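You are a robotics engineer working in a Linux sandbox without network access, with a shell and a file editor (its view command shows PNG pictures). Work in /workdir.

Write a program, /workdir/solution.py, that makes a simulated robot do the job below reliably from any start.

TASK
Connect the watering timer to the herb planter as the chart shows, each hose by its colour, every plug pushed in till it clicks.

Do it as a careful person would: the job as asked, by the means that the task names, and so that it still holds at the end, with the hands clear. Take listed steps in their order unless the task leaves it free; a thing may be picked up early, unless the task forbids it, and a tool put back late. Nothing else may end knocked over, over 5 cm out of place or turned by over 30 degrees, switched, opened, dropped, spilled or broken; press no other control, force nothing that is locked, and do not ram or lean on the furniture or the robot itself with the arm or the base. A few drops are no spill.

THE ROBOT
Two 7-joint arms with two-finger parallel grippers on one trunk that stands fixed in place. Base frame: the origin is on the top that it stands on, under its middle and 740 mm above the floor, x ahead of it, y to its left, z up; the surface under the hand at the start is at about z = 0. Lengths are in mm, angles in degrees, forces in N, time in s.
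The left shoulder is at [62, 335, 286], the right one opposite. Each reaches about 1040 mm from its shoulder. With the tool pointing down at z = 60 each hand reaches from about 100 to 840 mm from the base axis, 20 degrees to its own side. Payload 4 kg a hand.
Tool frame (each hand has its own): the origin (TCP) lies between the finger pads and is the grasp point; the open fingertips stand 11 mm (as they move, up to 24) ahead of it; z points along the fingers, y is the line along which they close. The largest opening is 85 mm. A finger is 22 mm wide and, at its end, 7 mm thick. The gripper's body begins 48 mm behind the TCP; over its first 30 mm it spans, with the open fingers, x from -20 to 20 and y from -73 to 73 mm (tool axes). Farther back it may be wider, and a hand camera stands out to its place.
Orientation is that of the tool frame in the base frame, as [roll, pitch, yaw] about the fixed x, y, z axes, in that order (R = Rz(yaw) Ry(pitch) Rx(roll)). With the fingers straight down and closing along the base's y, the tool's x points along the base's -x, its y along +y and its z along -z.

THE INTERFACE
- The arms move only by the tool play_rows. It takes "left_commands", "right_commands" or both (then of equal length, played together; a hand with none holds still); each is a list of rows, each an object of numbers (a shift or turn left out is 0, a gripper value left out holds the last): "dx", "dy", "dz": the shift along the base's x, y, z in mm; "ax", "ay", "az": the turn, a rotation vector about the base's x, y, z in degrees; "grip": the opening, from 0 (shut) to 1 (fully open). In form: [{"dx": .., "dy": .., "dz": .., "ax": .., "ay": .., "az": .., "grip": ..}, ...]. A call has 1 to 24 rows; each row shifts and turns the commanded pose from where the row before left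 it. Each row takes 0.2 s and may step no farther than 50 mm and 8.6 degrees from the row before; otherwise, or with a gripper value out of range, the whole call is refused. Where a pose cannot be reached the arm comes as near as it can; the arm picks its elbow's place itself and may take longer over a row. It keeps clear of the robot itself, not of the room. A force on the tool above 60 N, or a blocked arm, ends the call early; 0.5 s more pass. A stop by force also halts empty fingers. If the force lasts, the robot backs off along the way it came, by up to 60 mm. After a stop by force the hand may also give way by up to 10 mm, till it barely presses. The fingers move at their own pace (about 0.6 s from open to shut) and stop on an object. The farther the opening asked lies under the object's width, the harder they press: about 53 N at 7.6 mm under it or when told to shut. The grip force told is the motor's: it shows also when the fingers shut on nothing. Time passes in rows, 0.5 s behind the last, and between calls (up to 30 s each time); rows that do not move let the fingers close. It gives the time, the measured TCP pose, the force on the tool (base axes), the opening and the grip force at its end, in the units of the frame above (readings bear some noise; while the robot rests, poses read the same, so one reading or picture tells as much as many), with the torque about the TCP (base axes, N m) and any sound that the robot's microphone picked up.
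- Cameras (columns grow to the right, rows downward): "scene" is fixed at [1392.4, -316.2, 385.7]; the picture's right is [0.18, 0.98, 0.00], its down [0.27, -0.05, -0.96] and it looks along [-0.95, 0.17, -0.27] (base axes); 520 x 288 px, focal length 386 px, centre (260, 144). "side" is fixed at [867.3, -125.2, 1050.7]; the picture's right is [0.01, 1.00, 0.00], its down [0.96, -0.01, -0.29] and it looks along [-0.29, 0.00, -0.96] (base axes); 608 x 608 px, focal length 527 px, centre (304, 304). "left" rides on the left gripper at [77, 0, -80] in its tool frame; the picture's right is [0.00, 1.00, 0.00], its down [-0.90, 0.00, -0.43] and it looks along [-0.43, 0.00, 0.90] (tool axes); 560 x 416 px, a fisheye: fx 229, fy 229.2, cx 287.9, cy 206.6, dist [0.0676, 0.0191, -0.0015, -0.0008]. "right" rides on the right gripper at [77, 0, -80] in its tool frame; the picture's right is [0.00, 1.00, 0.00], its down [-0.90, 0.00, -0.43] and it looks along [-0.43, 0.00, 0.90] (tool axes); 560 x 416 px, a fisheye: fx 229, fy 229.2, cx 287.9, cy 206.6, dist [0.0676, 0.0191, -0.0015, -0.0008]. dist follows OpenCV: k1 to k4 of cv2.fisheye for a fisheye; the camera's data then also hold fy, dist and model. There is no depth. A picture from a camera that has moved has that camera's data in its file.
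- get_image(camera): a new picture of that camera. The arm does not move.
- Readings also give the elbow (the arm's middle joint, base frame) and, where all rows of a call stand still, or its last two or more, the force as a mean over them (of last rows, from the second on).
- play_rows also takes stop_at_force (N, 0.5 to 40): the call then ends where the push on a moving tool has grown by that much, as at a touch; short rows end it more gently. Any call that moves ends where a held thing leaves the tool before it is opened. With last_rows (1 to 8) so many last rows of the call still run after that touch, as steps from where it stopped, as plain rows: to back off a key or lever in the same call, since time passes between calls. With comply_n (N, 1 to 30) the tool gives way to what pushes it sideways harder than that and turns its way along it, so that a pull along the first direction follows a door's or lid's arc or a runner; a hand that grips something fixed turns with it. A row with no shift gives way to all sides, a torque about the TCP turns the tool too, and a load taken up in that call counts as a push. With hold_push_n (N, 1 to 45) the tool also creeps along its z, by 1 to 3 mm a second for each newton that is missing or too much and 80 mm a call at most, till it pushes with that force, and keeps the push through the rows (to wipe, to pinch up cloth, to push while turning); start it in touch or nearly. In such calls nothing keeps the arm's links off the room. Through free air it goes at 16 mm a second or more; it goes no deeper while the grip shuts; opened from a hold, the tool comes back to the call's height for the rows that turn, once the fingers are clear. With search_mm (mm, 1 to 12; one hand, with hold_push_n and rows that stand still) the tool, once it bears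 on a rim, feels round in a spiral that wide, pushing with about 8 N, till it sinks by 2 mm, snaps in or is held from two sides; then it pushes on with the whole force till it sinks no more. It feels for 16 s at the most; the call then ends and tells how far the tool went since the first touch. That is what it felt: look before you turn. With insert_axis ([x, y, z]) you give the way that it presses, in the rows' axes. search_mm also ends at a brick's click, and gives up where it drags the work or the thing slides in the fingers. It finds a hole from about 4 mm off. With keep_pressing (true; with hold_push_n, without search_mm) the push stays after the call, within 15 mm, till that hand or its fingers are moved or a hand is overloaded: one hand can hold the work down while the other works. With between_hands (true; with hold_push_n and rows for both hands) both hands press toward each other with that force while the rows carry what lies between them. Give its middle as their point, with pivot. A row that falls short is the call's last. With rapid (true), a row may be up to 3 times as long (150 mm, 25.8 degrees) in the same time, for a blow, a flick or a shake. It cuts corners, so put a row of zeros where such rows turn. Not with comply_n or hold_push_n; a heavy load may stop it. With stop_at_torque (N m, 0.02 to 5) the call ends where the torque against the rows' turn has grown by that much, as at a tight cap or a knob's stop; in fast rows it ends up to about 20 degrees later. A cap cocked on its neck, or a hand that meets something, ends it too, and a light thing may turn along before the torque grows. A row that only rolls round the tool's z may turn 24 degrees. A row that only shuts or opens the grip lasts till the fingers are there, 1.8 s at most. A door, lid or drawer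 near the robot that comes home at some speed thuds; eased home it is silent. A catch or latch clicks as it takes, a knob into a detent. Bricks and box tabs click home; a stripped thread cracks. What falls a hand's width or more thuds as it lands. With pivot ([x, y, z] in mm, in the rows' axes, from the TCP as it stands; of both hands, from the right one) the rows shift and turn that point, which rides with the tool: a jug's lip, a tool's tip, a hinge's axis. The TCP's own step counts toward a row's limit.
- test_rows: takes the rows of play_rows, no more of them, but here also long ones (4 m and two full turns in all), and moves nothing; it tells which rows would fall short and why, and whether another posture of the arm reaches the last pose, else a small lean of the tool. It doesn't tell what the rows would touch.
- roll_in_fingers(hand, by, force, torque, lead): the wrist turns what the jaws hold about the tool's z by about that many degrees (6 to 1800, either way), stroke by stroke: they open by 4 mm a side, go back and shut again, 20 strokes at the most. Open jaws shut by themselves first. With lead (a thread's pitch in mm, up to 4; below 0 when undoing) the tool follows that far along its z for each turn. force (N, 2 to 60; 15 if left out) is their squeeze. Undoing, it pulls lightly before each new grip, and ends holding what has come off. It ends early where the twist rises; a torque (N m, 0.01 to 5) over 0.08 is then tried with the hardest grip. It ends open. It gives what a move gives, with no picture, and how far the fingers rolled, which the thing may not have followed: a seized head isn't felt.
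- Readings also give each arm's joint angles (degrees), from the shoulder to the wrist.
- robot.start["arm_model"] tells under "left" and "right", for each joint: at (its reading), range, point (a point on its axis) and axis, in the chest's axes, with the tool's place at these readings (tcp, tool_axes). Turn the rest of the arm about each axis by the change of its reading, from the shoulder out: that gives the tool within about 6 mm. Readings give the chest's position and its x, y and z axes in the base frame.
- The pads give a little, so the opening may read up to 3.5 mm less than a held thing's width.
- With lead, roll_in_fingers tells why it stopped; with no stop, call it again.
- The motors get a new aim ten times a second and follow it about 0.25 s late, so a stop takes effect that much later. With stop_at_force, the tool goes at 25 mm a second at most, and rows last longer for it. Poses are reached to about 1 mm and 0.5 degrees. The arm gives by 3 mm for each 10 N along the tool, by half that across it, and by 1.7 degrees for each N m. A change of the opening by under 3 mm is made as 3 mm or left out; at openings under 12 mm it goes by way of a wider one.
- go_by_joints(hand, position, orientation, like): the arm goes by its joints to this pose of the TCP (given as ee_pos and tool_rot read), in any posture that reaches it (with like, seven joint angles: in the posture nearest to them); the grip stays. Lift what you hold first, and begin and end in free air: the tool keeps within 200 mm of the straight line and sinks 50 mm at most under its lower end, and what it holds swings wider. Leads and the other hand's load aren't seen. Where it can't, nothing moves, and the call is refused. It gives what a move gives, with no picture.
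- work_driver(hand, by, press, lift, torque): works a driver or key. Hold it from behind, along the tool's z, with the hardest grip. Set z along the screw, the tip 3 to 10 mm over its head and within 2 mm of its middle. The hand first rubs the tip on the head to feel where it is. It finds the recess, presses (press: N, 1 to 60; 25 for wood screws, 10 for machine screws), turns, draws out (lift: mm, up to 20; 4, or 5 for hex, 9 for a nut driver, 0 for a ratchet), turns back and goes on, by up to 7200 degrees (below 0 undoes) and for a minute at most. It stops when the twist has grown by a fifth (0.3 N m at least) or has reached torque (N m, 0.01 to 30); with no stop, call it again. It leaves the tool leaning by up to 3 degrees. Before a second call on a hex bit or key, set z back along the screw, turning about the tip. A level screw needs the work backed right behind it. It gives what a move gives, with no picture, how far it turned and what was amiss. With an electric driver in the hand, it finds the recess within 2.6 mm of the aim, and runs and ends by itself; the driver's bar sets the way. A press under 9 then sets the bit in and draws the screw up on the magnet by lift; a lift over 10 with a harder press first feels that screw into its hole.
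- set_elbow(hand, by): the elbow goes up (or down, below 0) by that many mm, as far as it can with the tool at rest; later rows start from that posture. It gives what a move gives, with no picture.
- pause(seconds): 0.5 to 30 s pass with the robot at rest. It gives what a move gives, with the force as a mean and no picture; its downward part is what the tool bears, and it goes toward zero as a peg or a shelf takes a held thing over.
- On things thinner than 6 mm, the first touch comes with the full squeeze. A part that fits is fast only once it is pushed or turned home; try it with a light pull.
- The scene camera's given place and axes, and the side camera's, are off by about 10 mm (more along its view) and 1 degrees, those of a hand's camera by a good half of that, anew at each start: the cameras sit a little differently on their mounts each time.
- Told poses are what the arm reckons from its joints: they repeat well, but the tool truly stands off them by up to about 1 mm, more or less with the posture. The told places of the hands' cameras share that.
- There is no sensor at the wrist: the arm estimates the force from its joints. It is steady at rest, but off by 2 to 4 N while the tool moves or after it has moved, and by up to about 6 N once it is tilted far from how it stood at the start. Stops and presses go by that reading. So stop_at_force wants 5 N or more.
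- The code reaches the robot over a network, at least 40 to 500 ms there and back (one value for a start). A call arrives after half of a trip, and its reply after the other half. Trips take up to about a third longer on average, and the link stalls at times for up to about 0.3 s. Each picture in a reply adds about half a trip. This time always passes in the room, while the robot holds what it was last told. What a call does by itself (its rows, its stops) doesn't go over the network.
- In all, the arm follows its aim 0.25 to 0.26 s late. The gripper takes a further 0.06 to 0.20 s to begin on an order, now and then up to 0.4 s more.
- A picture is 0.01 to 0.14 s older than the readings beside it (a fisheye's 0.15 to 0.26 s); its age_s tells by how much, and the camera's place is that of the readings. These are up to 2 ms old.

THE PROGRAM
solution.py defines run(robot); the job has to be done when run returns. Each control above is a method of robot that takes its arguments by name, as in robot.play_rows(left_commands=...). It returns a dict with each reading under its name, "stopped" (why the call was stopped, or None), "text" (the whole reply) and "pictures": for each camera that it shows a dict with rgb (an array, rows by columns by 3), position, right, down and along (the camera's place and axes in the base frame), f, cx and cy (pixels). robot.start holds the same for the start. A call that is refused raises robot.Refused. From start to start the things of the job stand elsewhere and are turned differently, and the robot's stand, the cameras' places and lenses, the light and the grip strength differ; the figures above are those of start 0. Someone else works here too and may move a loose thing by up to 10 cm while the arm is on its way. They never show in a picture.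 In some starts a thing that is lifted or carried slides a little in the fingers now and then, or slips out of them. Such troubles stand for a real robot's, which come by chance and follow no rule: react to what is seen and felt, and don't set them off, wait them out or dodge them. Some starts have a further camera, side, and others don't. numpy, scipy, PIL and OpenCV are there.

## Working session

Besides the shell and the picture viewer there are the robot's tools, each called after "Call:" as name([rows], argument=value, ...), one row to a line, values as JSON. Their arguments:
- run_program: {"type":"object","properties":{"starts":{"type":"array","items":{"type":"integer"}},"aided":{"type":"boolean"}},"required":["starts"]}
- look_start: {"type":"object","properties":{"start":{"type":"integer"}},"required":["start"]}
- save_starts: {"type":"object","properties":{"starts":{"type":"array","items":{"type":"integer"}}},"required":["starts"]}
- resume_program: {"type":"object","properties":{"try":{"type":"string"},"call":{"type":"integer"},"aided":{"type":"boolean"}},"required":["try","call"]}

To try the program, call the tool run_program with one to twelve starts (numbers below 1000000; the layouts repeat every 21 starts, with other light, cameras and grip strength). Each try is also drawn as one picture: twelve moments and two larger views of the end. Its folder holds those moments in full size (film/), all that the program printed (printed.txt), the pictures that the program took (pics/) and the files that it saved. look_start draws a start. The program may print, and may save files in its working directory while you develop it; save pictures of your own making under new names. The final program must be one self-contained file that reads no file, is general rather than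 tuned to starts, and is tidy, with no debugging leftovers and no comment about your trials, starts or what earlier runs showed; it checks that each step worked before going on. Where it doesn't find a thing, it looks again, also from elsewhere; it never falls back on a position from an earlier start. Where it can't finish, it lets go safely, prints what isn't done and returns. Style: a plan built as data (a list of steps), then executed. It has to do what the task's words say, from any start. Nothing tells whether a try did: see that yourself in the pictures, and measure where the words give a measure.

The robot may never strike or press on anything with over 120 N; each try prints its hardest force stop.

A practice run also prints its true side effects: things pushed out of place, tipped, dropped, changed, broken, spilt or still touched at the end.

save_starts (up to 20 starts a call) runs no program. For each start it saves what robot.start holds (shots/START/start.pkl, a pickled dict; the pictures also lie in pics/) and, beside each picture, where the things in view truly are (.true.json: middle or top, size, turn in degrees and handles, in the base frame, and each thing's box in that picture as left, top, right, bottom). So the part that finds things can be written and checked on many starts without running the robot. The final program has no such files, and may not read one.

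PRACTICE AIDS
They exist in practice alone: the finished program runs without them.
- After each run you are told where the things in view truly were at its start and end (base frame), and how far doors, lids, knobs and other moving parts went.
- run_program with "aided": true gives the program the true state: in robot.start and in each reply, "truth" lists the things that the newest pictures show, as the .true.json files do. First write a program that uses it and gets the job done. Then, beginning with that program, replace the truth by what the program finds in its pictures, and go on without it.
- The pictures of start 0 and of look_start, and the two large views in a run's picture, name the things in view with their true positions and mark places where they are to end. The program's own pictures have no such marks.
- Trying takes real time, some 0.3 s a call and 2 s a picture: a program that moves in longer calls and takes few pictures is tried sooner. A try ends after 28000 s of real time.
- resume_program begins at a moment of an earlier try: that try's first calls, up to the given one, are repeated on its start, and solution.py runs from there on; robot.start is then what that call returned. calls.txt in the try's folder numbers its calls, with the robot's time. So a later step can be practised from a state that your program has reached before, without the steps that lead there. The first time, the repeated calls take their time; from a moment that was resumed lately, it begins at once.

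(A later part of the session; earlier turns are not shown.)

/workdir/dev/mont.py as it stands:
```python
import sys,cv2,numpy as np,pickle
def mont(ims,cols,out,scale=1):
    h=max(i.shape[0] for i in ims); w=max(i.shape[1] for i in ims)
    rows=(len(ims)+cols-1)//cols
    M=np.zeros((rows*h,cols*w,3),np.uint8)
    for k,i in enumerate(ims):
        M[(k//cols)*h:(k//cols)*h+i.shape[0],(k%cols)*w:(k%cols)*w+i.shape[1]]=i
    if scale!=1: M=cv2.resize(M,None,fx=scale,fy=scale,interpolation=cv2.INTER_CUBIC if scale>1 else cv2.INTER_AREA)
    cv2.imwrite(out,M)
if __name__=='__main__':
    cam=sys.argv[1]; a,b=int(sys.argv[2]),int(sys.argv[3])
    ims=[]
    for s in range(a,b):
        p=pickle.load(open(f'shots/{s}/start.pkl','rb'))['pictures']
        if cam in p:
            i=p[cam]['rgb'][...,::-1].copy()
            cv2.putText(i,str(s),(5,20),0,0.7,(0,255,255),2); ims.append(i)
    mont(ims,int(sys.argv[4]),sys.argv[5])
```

View /workdir/dev/a.png

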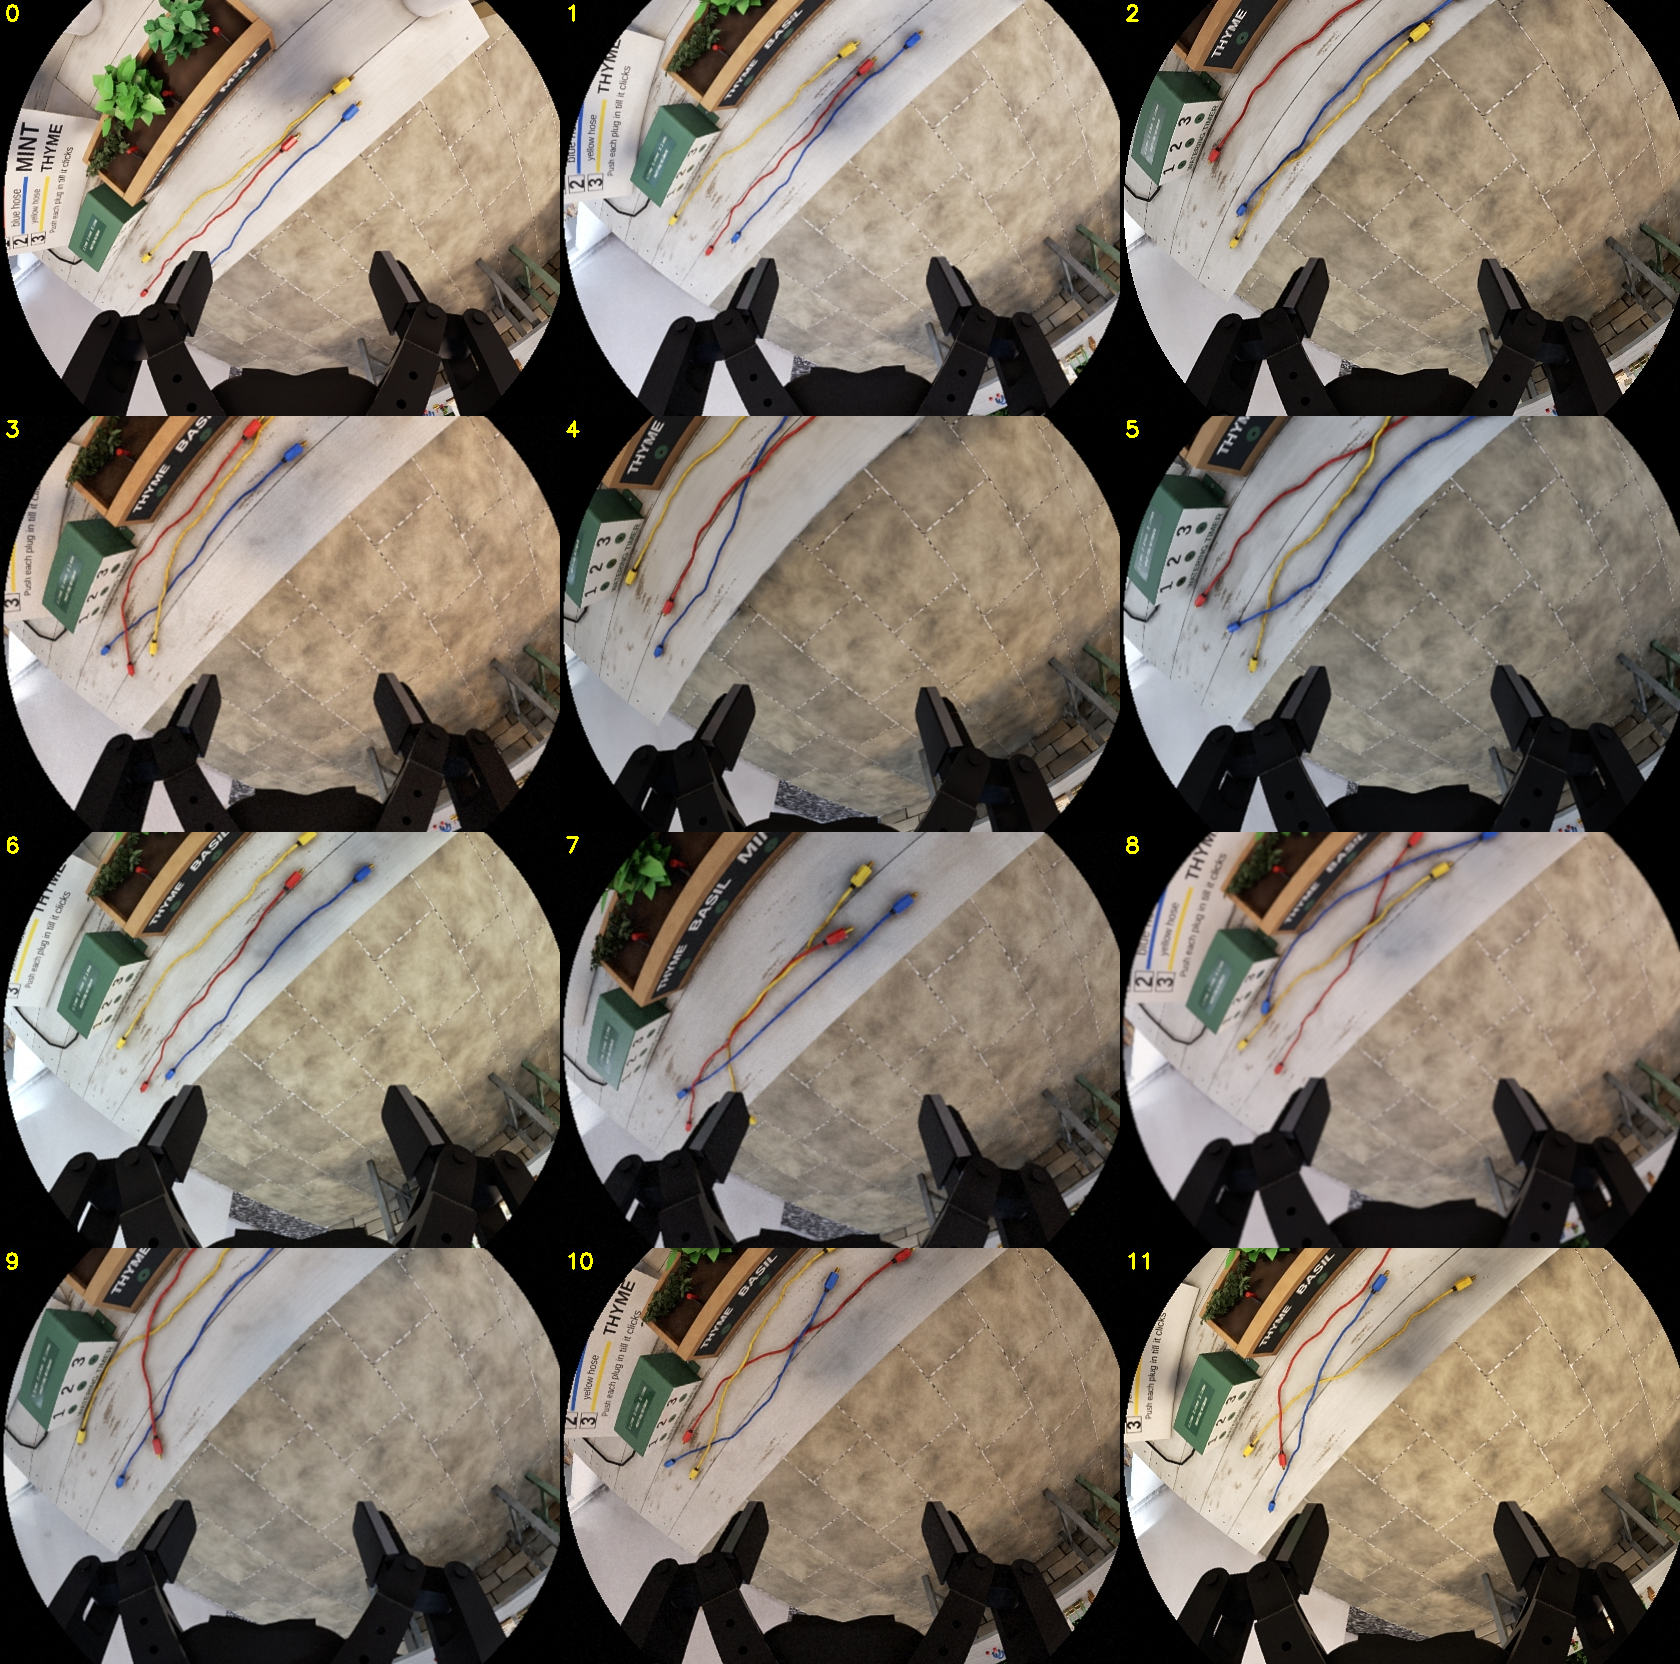

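View /workdir/dev/c.png

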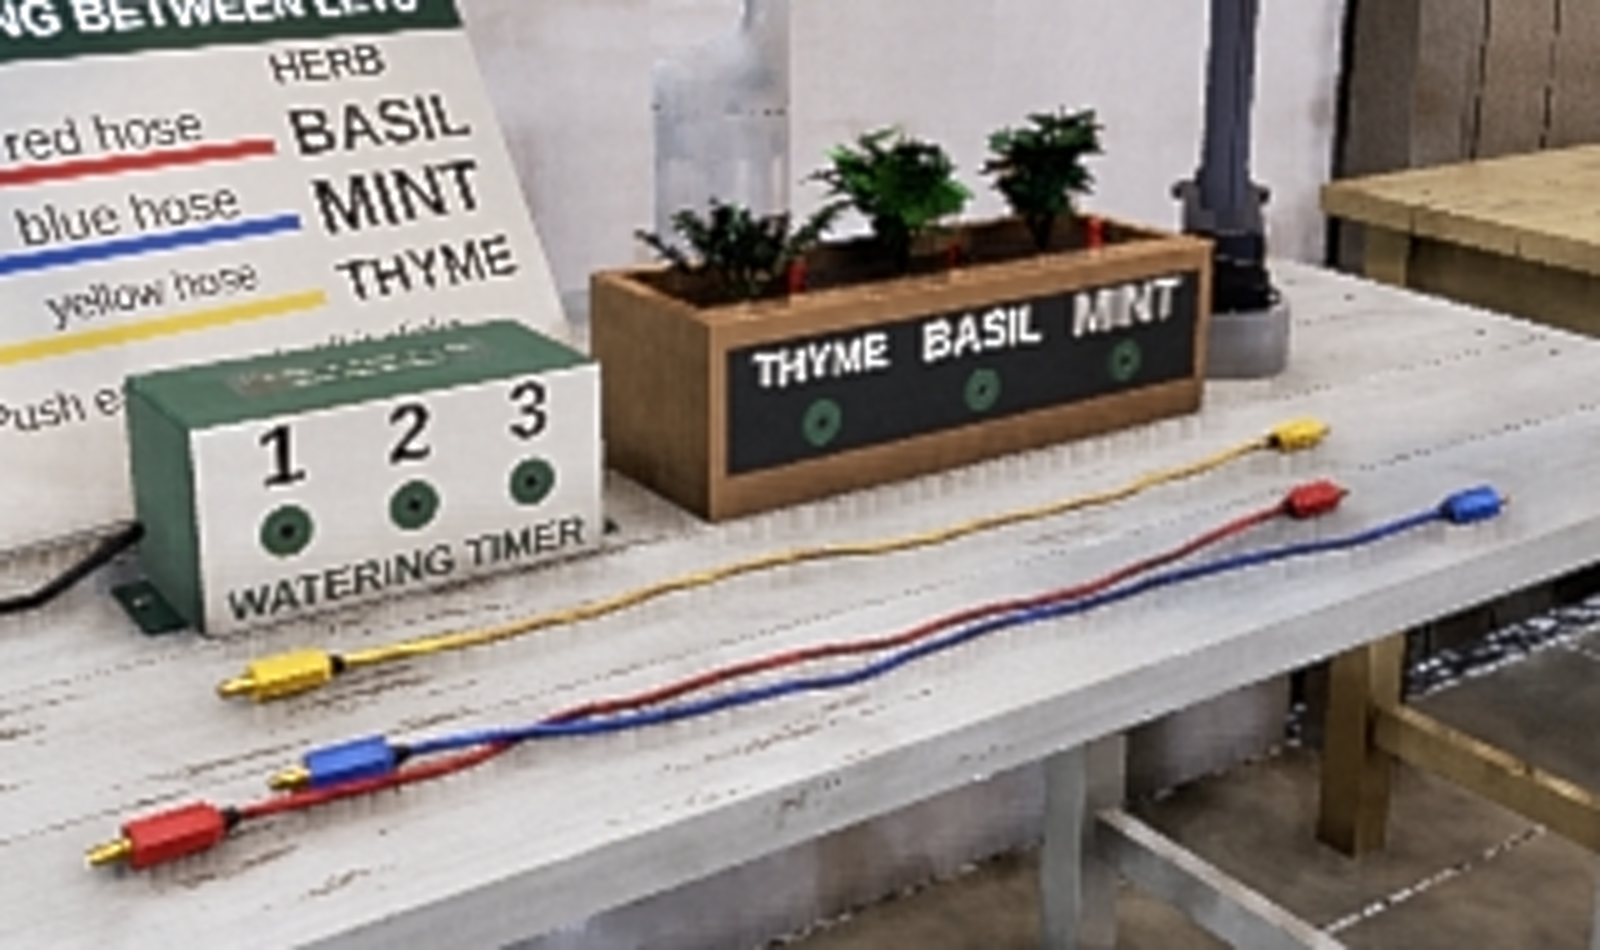

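```bash
cd /workdir; cat > dev/cam.py <<'E'
import numpy as np, cv2, json, pickle
def axes(p): return np.array([p['right'],p['down'],p['along']],float)
def proj(p,X):
    c=(np.asarray(X,float)-np.asarray(p['position']))@axes(p).T
    if p.get('model')=='fisheye':
        r=np.hypot(c[...,0],c[...,1]); th=np.arctan2(r,c[...,2]); k=p['dist']
        d=th*(1+k[0]*th**2+k[1]*th**4+k[2]*th**6+k[3]*th**8)/np.maximum(r,1e-9)
        return np.stack([p['cx']+p['f']*c[...,0]*d,p['cy']+p['fy']*c[...,1]*d],-1)
    return np.stack([p['cx']+p['f']*c[...,0]/c[...,2],p['cy']+p['f']*c[...,1]/c[...,2]],-1)
def ray(p,uv):
    uv=np.asarray(uv,float)
    x=(uv[...,0]-p['cx'])/p['f']; y=(uv[...,1]-p['cy'])/p.get('fy',p['f'])
    if p.get('model')=='fisheye':
        d=np.hypot(x,y); th=d.copy(); k=p['dist']
        for _ in range(20): th=d/(1+k[0]*th**2+k[1]*th**4+k[2]*th**6+k[3]*th**8)
        s=np.sin(th)/np.maximum(d,1e-9); c=np.stack([x*s,y*s,np.cos(th)],-1)
    else:
        c=np.stack([x,y,np.ones_like(x)],-1); c/=np.linalg.norm(c,axis=-1,keepdims=True)
    return c@axes(p)
def onz(p,uv,z):
    r=ray(p,uv); o=np.asarray(p['position'])
    return o+r*((z-o[2])/r[...,2])[...,None]
def tri(obs):
    A=np.zeros((3,3));b=np.zeros(3)
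    for p,uv in obs:
        r=ray(p,uv); M=np.eye(3)-np.outer(r,r); A+=M; b+=M@np.asarray(p['position'])
    return np.linalg.solve(A,b)
def load(path):
    p=json.load(open(path.replace('.png','.json'))); p['rgb']=cv2.imread(path)[...,::-1].copy(); return p
def start(s): return pickle.load(open(f'/workdir/shots/{s}/start.pkl','rb'))
E
cd dev; python3 - <<'E'
from cam import *
from mont import mont
ims=[]
for s in [0,3,7,8]:
    p=start(s)['pictures']['side']
    xs=np.arange(-50,950,1.25); ys=np.arange(450,-750,-1.25)
    X,Y=np.meshgrid(xs,ys)
    uv=proj(p,np.stack([X,Y,0*X+4],-1)).astype(np.float32)
    im=cv2.remap(p['rgb'],uv[...,0],uv[...,1],cv2.INTER_CUBIC)[...,::-1].copy()
    for x in range(0,950,100):
        cv2.line(im,(int((x+50)/1.25),0),(int((x+50)/1.25),2000),(0,255,0),1); cv2.putText(im,str(x),(int((x+50)/1.25),12),0,.5,(0,0,255))
    for y in range(-700,450,100):
        cv2.line(im,(0,int((450-y)/1.25)),(2000,int((450-y)/1.25)),(0,255,0),1); cv2.putText(im,str(y),(0,int((450-y)/1.25)),0,.5,(0,0,255))
    ims.append(im)
mont(ims[:2],2,'a.png')
E
```

```text
(no output)
```

View /workdir/dev/a.png

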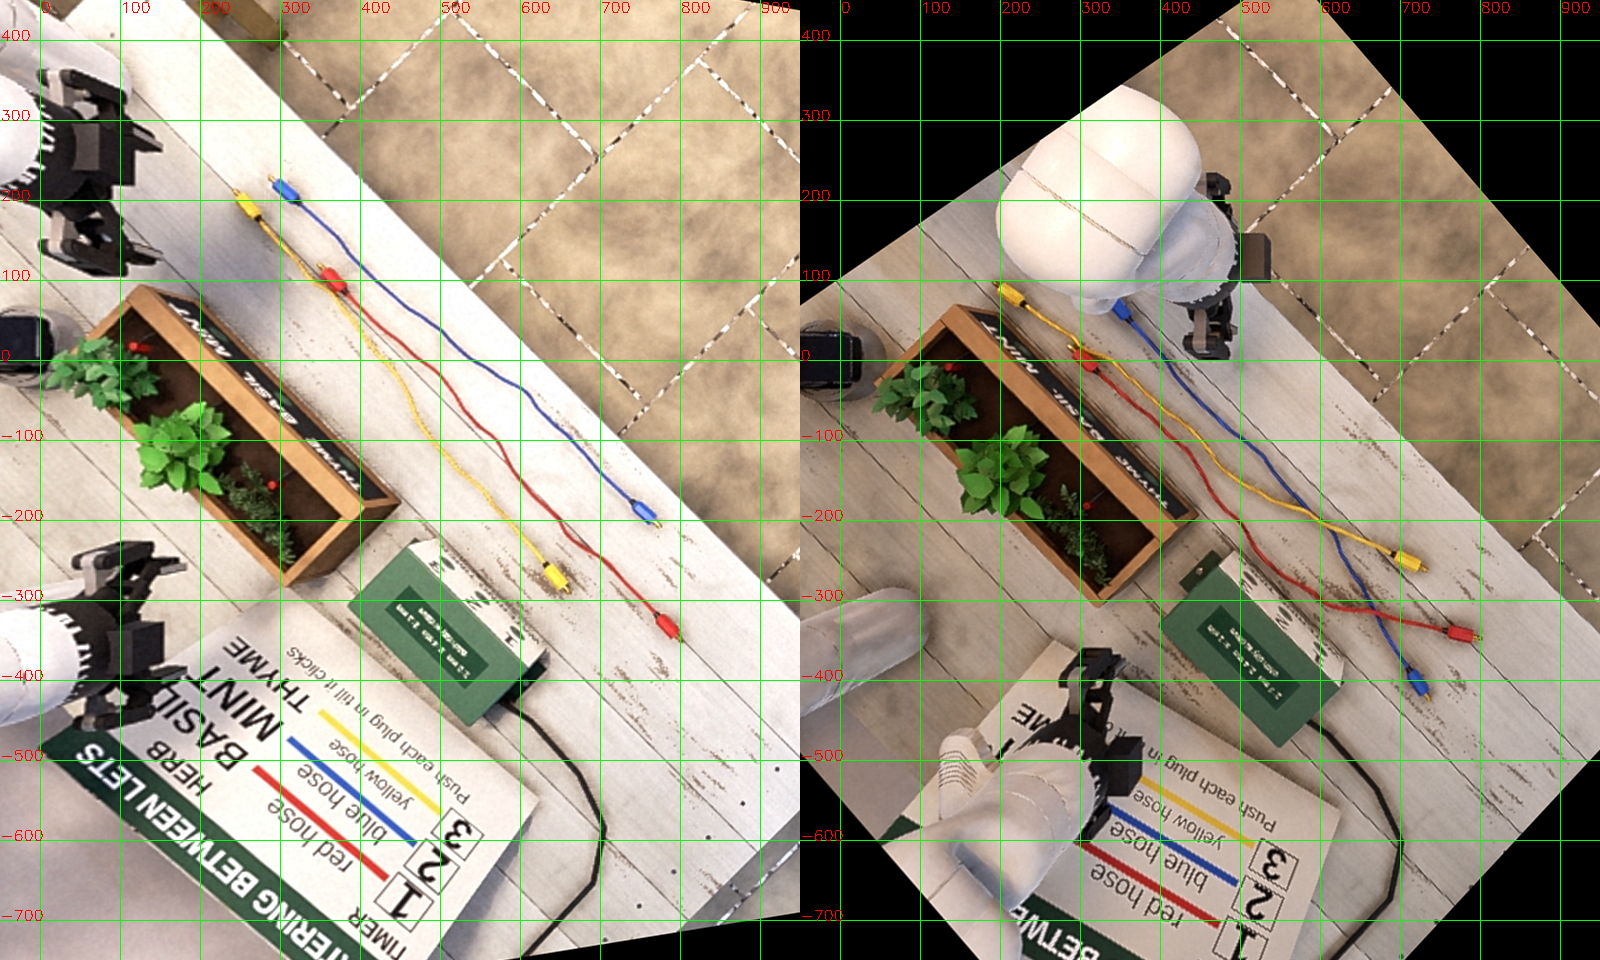

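```bash
cd /workdir; cat > dev/base.py <<'E'
import numpy as np, cv2, time, pickle
from scipy.spatial.transform import Rotation as Rot
UP=np.array([0,0,1.])
def tool(yaw,tilt=0):
    d=np.array([np.cos(np.radians(yaw)),np.sin(np.radians(yaw)),0]); t=np.radians(tilt)
    z=np.sin(t)*d-np.cos(t)*UP; x=-np.cos(t)*d-np.sin(t)*UP
    return np.column_stack([x,np.cross(z,x),z])
class B:
    def __init__(s,robot): s.r=robot; s.last=robot.start; s.log=[]
    def pose(s,h): return np.array(s.last[h+'_ee_pos']),Rot.from_euler('xyz',s.last[h+'_tool_rot'],degrees=True).as_matrix()
    def rows(s,h,p,R=None,step=35,turn=8,grip=None):
        p0,R0=s.pose(h); dp=np.array(p,float)-p0
        rv=np.zeros(3) if R is None else Rot.from_matrix(R@R0.T).as_rotvec(degrees=True)
        n=int(max(1,np.ceil(np.linalg.norm(dp)/step),np.ceil(np.linalg.norm(rv)/turn)))
        row=dict(zip(['dx','dy','dz','ax','ay','az'],map(float,np.r_[dp,rv]/n)))
        if grip is not None: row['grip']=grip
        return [dict(row) for _ in range(n)]
    def play(s,h,rows,**k):
        for i in range(0,len(rows),24):
            s.last=s.r.play_rows(**{h+'_commands':rows[i:i+24]},**k)
            if s.last['stopped']: print('STOP',s.last['stopped']); break
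        return s.last
    def go(s,h,p,R=None,step=35,grip=None,**k):
        s.play(h,s.rows(h,p,R,step=step,grip=grip),**k)
        print(h,'->',np.round(p,1),'got',s.last[h+'_ee_pos'],s.last[h+'_tool_rot'],'q',s.last[h+'_joint angles'],'F',s.last[h+'_wrist_force'],'gap',s.last[h+'_finger_gap'],'t',s.last['time_s'])
    def pic(s,c,name):
        r=s.r.get_image(camera=c); p=dict(r['pictures'][c]); 
        if c in('left','right'): p['tcp'],p['R']=s.pose(c); p['gap']=s.last[c+'_finger_gap']
        s.log.append((name,c,p)); return r
    def save(s): pickle.dump(s.log,open('log.pkl','wb'))
E
cat dev/base.py > solution.py; cat >> solution.py <<'E'
def run(robot):
    b=B(robot)
    print([m for m in dir(robot) if not m.startswith('_')])
    n=np.array([.707,.707,0]); u=np.array([.707,-.707,0])
    T=np.array([562,-295,45.]); P=np.array([297,-45,45.])
    b.go('left',[380,200,300],tool(120))
    print(b.last['text']); print(b.last.keys(), list(b.last.get('pictures',{})))
    b.go('right',T+n*120+UP*250,tool(-135))
    r=b.pic('right','r0'); print(r['text'], r.keys())
    b.go('right',T+n*120+UP*80,tool(-135,20)); b.pic('right','r1')
    b.go('right',T+n*70+UP*15,tool(-135,20)); b.pic('right','r2'); b.pic('scene','s'); b.pic('side','s')
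    b.go('right',T+n*70+UP*15,tool(-135,20),grip=0.19); b.play('right',[{}]*3); b.pic('right','r3')
    b.go('right',T+n*70+UP*15,tool(-135,0)); b.pic('right','r4')
    b.go('right',T+n*70+UP*100,tool(-135,0),grip=1)
    b.go('right',[784,-350,100],tool(-46,0)); b.pic('right','r5')
    b.go('right',[784,-350,30],tool(-46,0),grip=.5); b.pic('right','r6')
    b.go('right',[784,-350,200],tool(-46,0))
    b.go('left',P+n*150+UP*200,tool(-135,0)); b.pic('left','l0')
    b.go('left',P+n*150+UP*80,tool(-135,20)); b.pic('left','l1')
    b.go('left',P+n*70+UP*15,tool(-135,20)); b.pic('left','l2');b.pic('scene','s'); b.pic('side','s')
    b.save()
E
```

```text
(no output)
```

Call:
run_program(starts=[0], aided=true)

```text
start 0: the program ran to its end; ended at 38 s after 28 calls; force stops 0; side effects: none; picture: runs/003_start0/film.png
truly, at the start (base frame, mm): red hose middle [571.0, -129.0, 3.0]; red hose plug middle [784.0, -350.0, 8.0], turned -136.0 degrees; red hose plug middle [359.0, 92.0, 8.0], turned -136.0 degrees; blue hose middle [527.0, -3.0, 3.0]; blue hose plug middle [755.0, -207.0, 8.0], turned -132.0 degrees; blue hose plug middle [298.0, 202.0, 8.0], turned -132.0 degrees; yellow hose middle [448.0, -53.0, 3.0]; yellow hose plug middle [644.0, -289.0, 8.0], turned -140.0 degrees; yellow hose plug middle [252.0, 183.0, 8.0], turned -140.0 degrees; watering chart middle [397.0, -503.0, 133.0], turned 140.0 degrees
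truly, at the end (base frame, mm): red hose middle [571.0, -129.0, 3.0]; red hose plug middle [784.0, -350.0, 8.0], turned -136.0 degrees; red hose plug middle [359.0, 92.0, 8.0], turned -136.0 degrees; blue hose middle [527.0, -3.0, 3.0]; blue hose plug middle [755.0, -207.0, 8.0], turned -132.0 degrees; blue hose plug middle [298.0, 202.0, 8.0], turned -132.0 degrees; yellow hose middle [448.0, -53.0, 3.0]; yellow hose plug middle [644.0, -289.0, 8.0], turned -140.0 degrees; yellow hose plug middle [252.0, 183.0, 8.0], turned -140.0 degrees; watering chart middle [397.0, -503.0, 133.0], turned 140.0 degrees
]
chest position: [0.0, -0.2, 285.6]
chest axes: [[1.0, 0.0, 0.0], [0.0, 1.0, 0.0], [0.0, 0.0, 1.0]]
dict_keys(['stopped', 'text', 'time_s', 'left_ee_pos', 'left_tool_rot', 'left_wrist_force', 'left_torque', 'left_finger_gap', 'left_grip_force', 'left_joint angles', 'left_elbow', 'right_ee_pos', 'right_tool_rot', 'right_wrist_force', 'right_torque', 'right_finger_gap', 'right_grip_force', 'right_joint angles', 'right_elbow', "left joints allow a turn about the tool's z of", 'chest position', 'chest axes', 'truth', 'pictures']) []
right -> [ 646.8 -210.2  295. ] got [646.8, -210.2, 293.3] [-180.0, -0.1, 44.8] q [174.7, -46.2, 139.2, 47.5, 28.2, 93.5, 21.2] F [-1.1, 0.7, 0.7] gap 85.3 t 8.2
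taken dict_keys(['stopped', 'text', 'taken', 'truth', 'pictures'])
right -> [ 646.8 -210.2  125. ] got [646.8, -212.5, 170.7] [-179.7, 14.4, 44.8] q [175.2, -75.0, 89.1, 42.6, 81.7, 116.0, 6.4] F [0.6, -2.2, 0.8] gap 85.3 t 11.1
right -> [ 611.5 -245.5   60. ] got [612.0, -245.8, 59.7] [179.6, 19.9, 44.7] q [169.2, -78.5, 104.1, 58.3, 73.0, 104.3, -0.4] F [0.4, 0.0, 0.7] gap 85.3 t 13.1
right -> [ 611.5 -245.5   60. ] got [611.4, -244.7, 60.3] [-179.8, 20.3, 45.3] q [169.5, -78.6, 104.1, 57.6, 72.8, 104.8, 0.4] F [-1.0, -0.4, 0.5] gap 16.9 t 15.9
right -> [ 611.5 -245.5   60. ] got [611.1, -245.1, 60.3] [179.7, -0.2, 45.1] q [153.3, -76.7, 96.5, 82.8, 76.2, 85.3, -9.6] F [-0.1, -0.3, 0.5] gap 16.9 t 19.0
right -> [ 611.5 -245.5  145. ] got [611.4, -246.4, 144.9] [-179.8, 0.1, 45.1] q [153.8, -69.8, 92.5, 77.4, 69.5, 92.1, -6.0] F [0.6, -0.6, -0.9] gap 85.3 t 21.3
right -> [ 784 -350  100] got [784.5, -349.2, 99.8] [179.8, -0.2, 133.9] q [175.7, -81.2, 95.4, 3.7, 83.7, 98.5, 134.4] F [-0.6, -1.0, 0.9] gap 85.3 t 24.9
right -> [ 784 -350   30] got [783.8, -350.4, 30.1] [-179.7, 0.2, 133.9] q [169.2, -86.0, 94.6, 19.5, 84.7, 92.3, 125.3] F [0.2, 0.4, 1.5] gap 42.4 t 27.1
right -> [ 784 -350  200] got [784.1, -349.7, 105.5] [-180.0, 0.2, 134.0] q [175.4, -80.7, 94.8, 4.6, 84.5, 98.8, 133.9] F [-1.1, 0.1, 0.1] gap 42.4 t 28.9
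left -> [403.  61. 245.] got [403.0, 61.4, 244.1] [-179.9, -0.6, 45.0] q [41.1, 20.5, 3.8, 93.2, -0.8, 66.4, -82.2] F [-1.8, 0.3, 0.2] gap 85.3 t 32.5
left -> [403.  61. 125.] got [403.0, 61.1, 125.3] [-180.0, 20.5, 44.7] q [22.2, 34.3, -3.5, 99.8, -21.2, 55.1, -56.3] F [-1.3, 2.1, 0.9] gap 85.3 t 34.5
left -> [346.5   4.5  60. ] got [346.4, 4.8, 59.8] [-179.9, 19.8, 45.2] q [30.7, 39.4, -5.9, 107.1, -25.0, 39.9, -60.3] F [0.2, 0.1, -1.6] gap 85.3 t 36.3
```

```bash
cd /workdir; R=runs/003_start0; ls $R $R/pics $R/film; cat $R/printed.txt | head -60; cat $R/calls.txt; python3 - <<'E'
import pickle,sys,cv2
sys.path.insert(0,'dev')
from mont import mont
L=pickle.load(open('runs/003_start0/log.pkl','rb'))
ims=[]
for n,c,p in L:
    if c in('left','right'):
        i=p['rgb'][...,::-1].copy(); cv2.putText(i,n,(5,20),0,.7,(0,255,255),2); ims.append(i)
        print(n,p['age_s'],p['position'],p['tcp'],p['R'].T@(p['position']-p['tcp']))
mont(ims[:6],3,'dev/a.png',1.2); mont(ims[6:],2,'dev/b.png',1.4)
E
```

```text
runs/003_start0:
calls.txt
film
film.png
log.pkl
pics
printed.txt
solution.py

runs/003_start0/film:
00_0s.png
01_8s.png
02_8s.png
03_13s.png
04_14s.png
05_19s.png
06_19s.png
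07_25s.png
08_32s.png
09_37s.png
10_37s.png
11_38s.png

runs/003_start0/pics:
000_left.json
000_left.png
000_right.json
000_right.png
000_scene.json
000_scene.png
000_side.json
000_side.png
004_right.json
004_right.png
006_right.json
006_right.png
008_right.json
008_right.png
010_scene.json
010_scene.png
011_side.json
011_side.png
014_right.json
014_right.png
017_right.json
017_right.png
021_right.json
021_right.png
023_right.json
023_right.png
027_left.json
027_left.png
029_left.json
029_left.png
031_left.json
031_left.png
032_scene.json
032_scene.png
033_side.json
033_side.png
['Refused', 'start']
left -> [380 200 300] got [380.0, 199.6, 300.7] [179.9, 0.2, -59.9] q [16.6, 6.6, -6.0, 100.8, 0.7, 72.8, 37.0] F [-1.1, -0.4, -0.2] gap 85.3 t 4.1
time_s: 4.1
left_ee_pos: [380.0, 199.6, 300.7]
left_tool_rot: [179.9, 0.2, -59.9]
left_wrist_force: [-1.1, -0.4, -0.2]
left_torque: [0.1, -0.2, -0.01]
left_finger_gap: 85.3
left_grip_force: 0.1
left_joint angles: [16.6, 6.6, -6.0, 100.8, 0.7, 72.8, 37.0]
left_elbow: [107.1, 321.9, 703.9]
right_ee_pos: [368.1, -274.9, 324.8]
right_tool_rot: [180.0, 0.1, 180.0]
right_wrist_force: [0.1, 0.1, 0.0]
right_torque: [-0.02, 0.02, 0.02]
right_finger_gap: 85.3
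right_grip_force: 0.2
right_joint angles: [117.0, -31.3, 72.7, 103.9, 29.8, 86.8, 131.1]
right_elbow: [166.1, -515.0, 648.9]
left joints allow a turn about the tool's z of: [140.0, -210.0]
chest position: [0.0, -0.2, 285.6]
chest axes: [[1.0, 0.0, 0.0], [0.0, 1.0, 0.0], [0.0, 0.0, 1.0]]
dict_keys(['stopped', 'text', 'time_s', 'left_ee_pos', 'left_tool_rot', 'left_wrist_force', 'left_torque', 'left_finger_gap', 'left_grip_force', 'left_joint angles', 'left_elbow', 'right_ee_pos', 'right_tool_rot', 'right_wrist_force', 'right_torque', 'right_finger_gap', 'right_grip_force', 'right_joint angles', 'right_elbow', "left joints allow a turn about the tool's z of", 'chest position', 'chest axes', 'truth', 'pictures']) []
right -> [ 646.8 -210.2  295. ] got [646.8, -210.2, 293.3] [-180.0, -0.1, 44.8] q [174.7, -46.2, 139.2, 47.5, 28.2, 93.5, 21.2] F [-1.1, 0.7, 0.7] gap 85.3 t 8.2
taken dict_keys(['stopped', 'text', 'taken', 'truth', 'pictures'])
right -> [ 646.8 -210.2  125. ] got [646.8, -212.5, 170.7] [-179.7, 14.4, 44.8] q [175.2, -75.0, 89.1, 42.6, 81.7, 116.0, 6.4] F [0.6, -2.2, 0.8] gap 85.3 t 11.1
right -> [ 611.5 -245.5   60. ] got [612.0, -245.8, 59.7] [179.6, 19.9, 44.7] q [169.2, -78.5, 104.1, 58.3, 73.0, 104.3, -0.4] F [0.4, 0.0, 0.7] gap 85.3 t 13.1
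right -> [ 611.5 -245.5   60. ] got [611.4, -244.7, 60.3] [-179.8, 20.3, 45.3] q [169.5, -78.6, 104.1, 57.6, 72.8, 104.8, 0.4] F [-1.0, -0.4, 0.5] gap 16.9 t 15.9
right -> [ 611.5 -245.5   60. ] got [611.1, -245.1, 60.3] [179.7, -0.2, 45.1] q [153.3, -76.7, 96.5, 82.8, 76.2, 85.3, -9.6] F [-0.1, -0.3, 0.5] gap 16.9 t 19.0
right -> [ 611.5 -245.5  145. ] got [611.4, -246.4, 144.9] [-179.8, 0.1, 45.1] q [153.8, -69.8, 92.5, 77.4, 69.5, 92.1, -6.0] F [0.6, -0.6, -0.9] gap 85.3 t 21.3
right -> [ 784 -350  100] got [784.5, -349.2, 99.8] [179.8, -0.2, 133.9] q [175.7, -81.2, 95.4, 3.7, 83.7, 98.5, 134.4] F [-0.6, -1.0, 0.9] gap 85.3 t 24.9
right -> [ 784 -350   30] got [783.8, -350.4, 30.1] [-179.7, 0.2, 133.9] q [169.2, -86.0, 94.6, 19.5, 84.7, 92.3, 125.3] F [0.2, 0.4, 1.5] gap 42.4 t 27.1
right -> [ 784 -350  200] got [784.1, -349.7, 105.5] [-180.0, 0.2, 134.0] q [175.4, -80.7, 94.8, 4.6, 84.5, 98.8, 133.9] F [-1.1, 0.1, 0.1] gap 42.4 t 28.9
left -> [403.  61. 245.] got [403.0, 61.4, 244.1] [-179.9, -0.6, 45.0] q [41.1, 20.5, 3.8, 93.2, -0.8, 66.4, -82.2] F [-1.8, 0.3, 0.2] gap 85.3 t 32.5
left -> [403.  61. 125.] got [403.0, 61.1, 125.3] [-180.0, 20.5, 44.7] q [22.2, 34.3, -3.5, 99.8, -21.2, 55.1, -56.3] F [-1.3, 2.1, 0.9] gap 85.3 t 34.5
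left -> [346.5   4.5  60. ] got [346.4, 4.8, 59.8] [-179.9, 19.8, 45.2] q [30.7, 39.4, -5.9, 107.1, -25.0, 39.9, -60.3] F [0.2, 0.1, -1.6] gap 85.3 t 36.3
1 4.1 s play_rows
2 8.2 s play_rows
3 8.5 s get_image
4 11.1 s play_rows
5 11.4 s get_image
6 13.1 s play_rows
7 13.4 s get_image
8 13.8 s get_image
9 14.2 s get_image
10 15.9 s play_rows
11 17.2 s play_rows
12 17.5 s get_image
13 19.0 s play_rows
14 19.3 s get_image
15 21.3 s play_rows
16 24.9 s play_rows
17 25.2 s get_image
18 27.1 s play_rows
19 27.4 s get_image
20 28.9 s play_rows
21 32.5 s play_rows
22 32.7 s get_image
23 34.5 s play_rows
24 34.8 s get_image
25 36.3 s play_rows
26 36.6 s get_image
27 37.0 s get_image
28 37.4 s get_image
r0 0.241 [ 701.5 -156.1  374.4] [ 646.8 -210.2  293.3] [ 77.075659     0.15571444 -80.96560098]
r1 0.234 [ 714.4 -145.8  229.4] [ 646.8 -212.5  170.7] [ 77.38445307  -0.1164531  -80.47342954]
r2 0.24 [ 682.6 -175.1  109. ] [ 612.  -245.8   59.7] [ 7.71657771e+01 -3.27978044e-02 -8.03665463e+01]
r3 0.236 [ 682.4 -173.9  109.2] [ 611.4 -244.7   60.4] [ 77.10756196   0.38522525 -80.55653599]
r4 0.24 [ 665.9 -191.2  140.4] [ 611.1 -245.1   60.3] [ 77.14041224   1.18852825 -79.82608722]
r5 0.239 [ 731.5 -294.3  180.6] [ 784.5 -349.2   99.8] [ 76.59013267   0.15966532 -80.53307448]
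r6 0.218 [ 731.1 -294.5  110.6] [ 783.8 -350.4   30.1] [ 76.53961803   0.36521124 -80.77068461]
l0 0.184 [456.1 115.6 325.1] [403.   61.4 244.1] [ 76.71661199  -0.91779342 -80.19955797]
l1 0.183 [473.8 131.8 173.3] [403.   61.1 125.3] [ 76.90841464  -0.45317784 -80.00012742]
l2 0.177 [415.7  75.  109.3] [346.4   4.8  59.8] [ 76.04379012  -0.4316739  -79.98709672]
```

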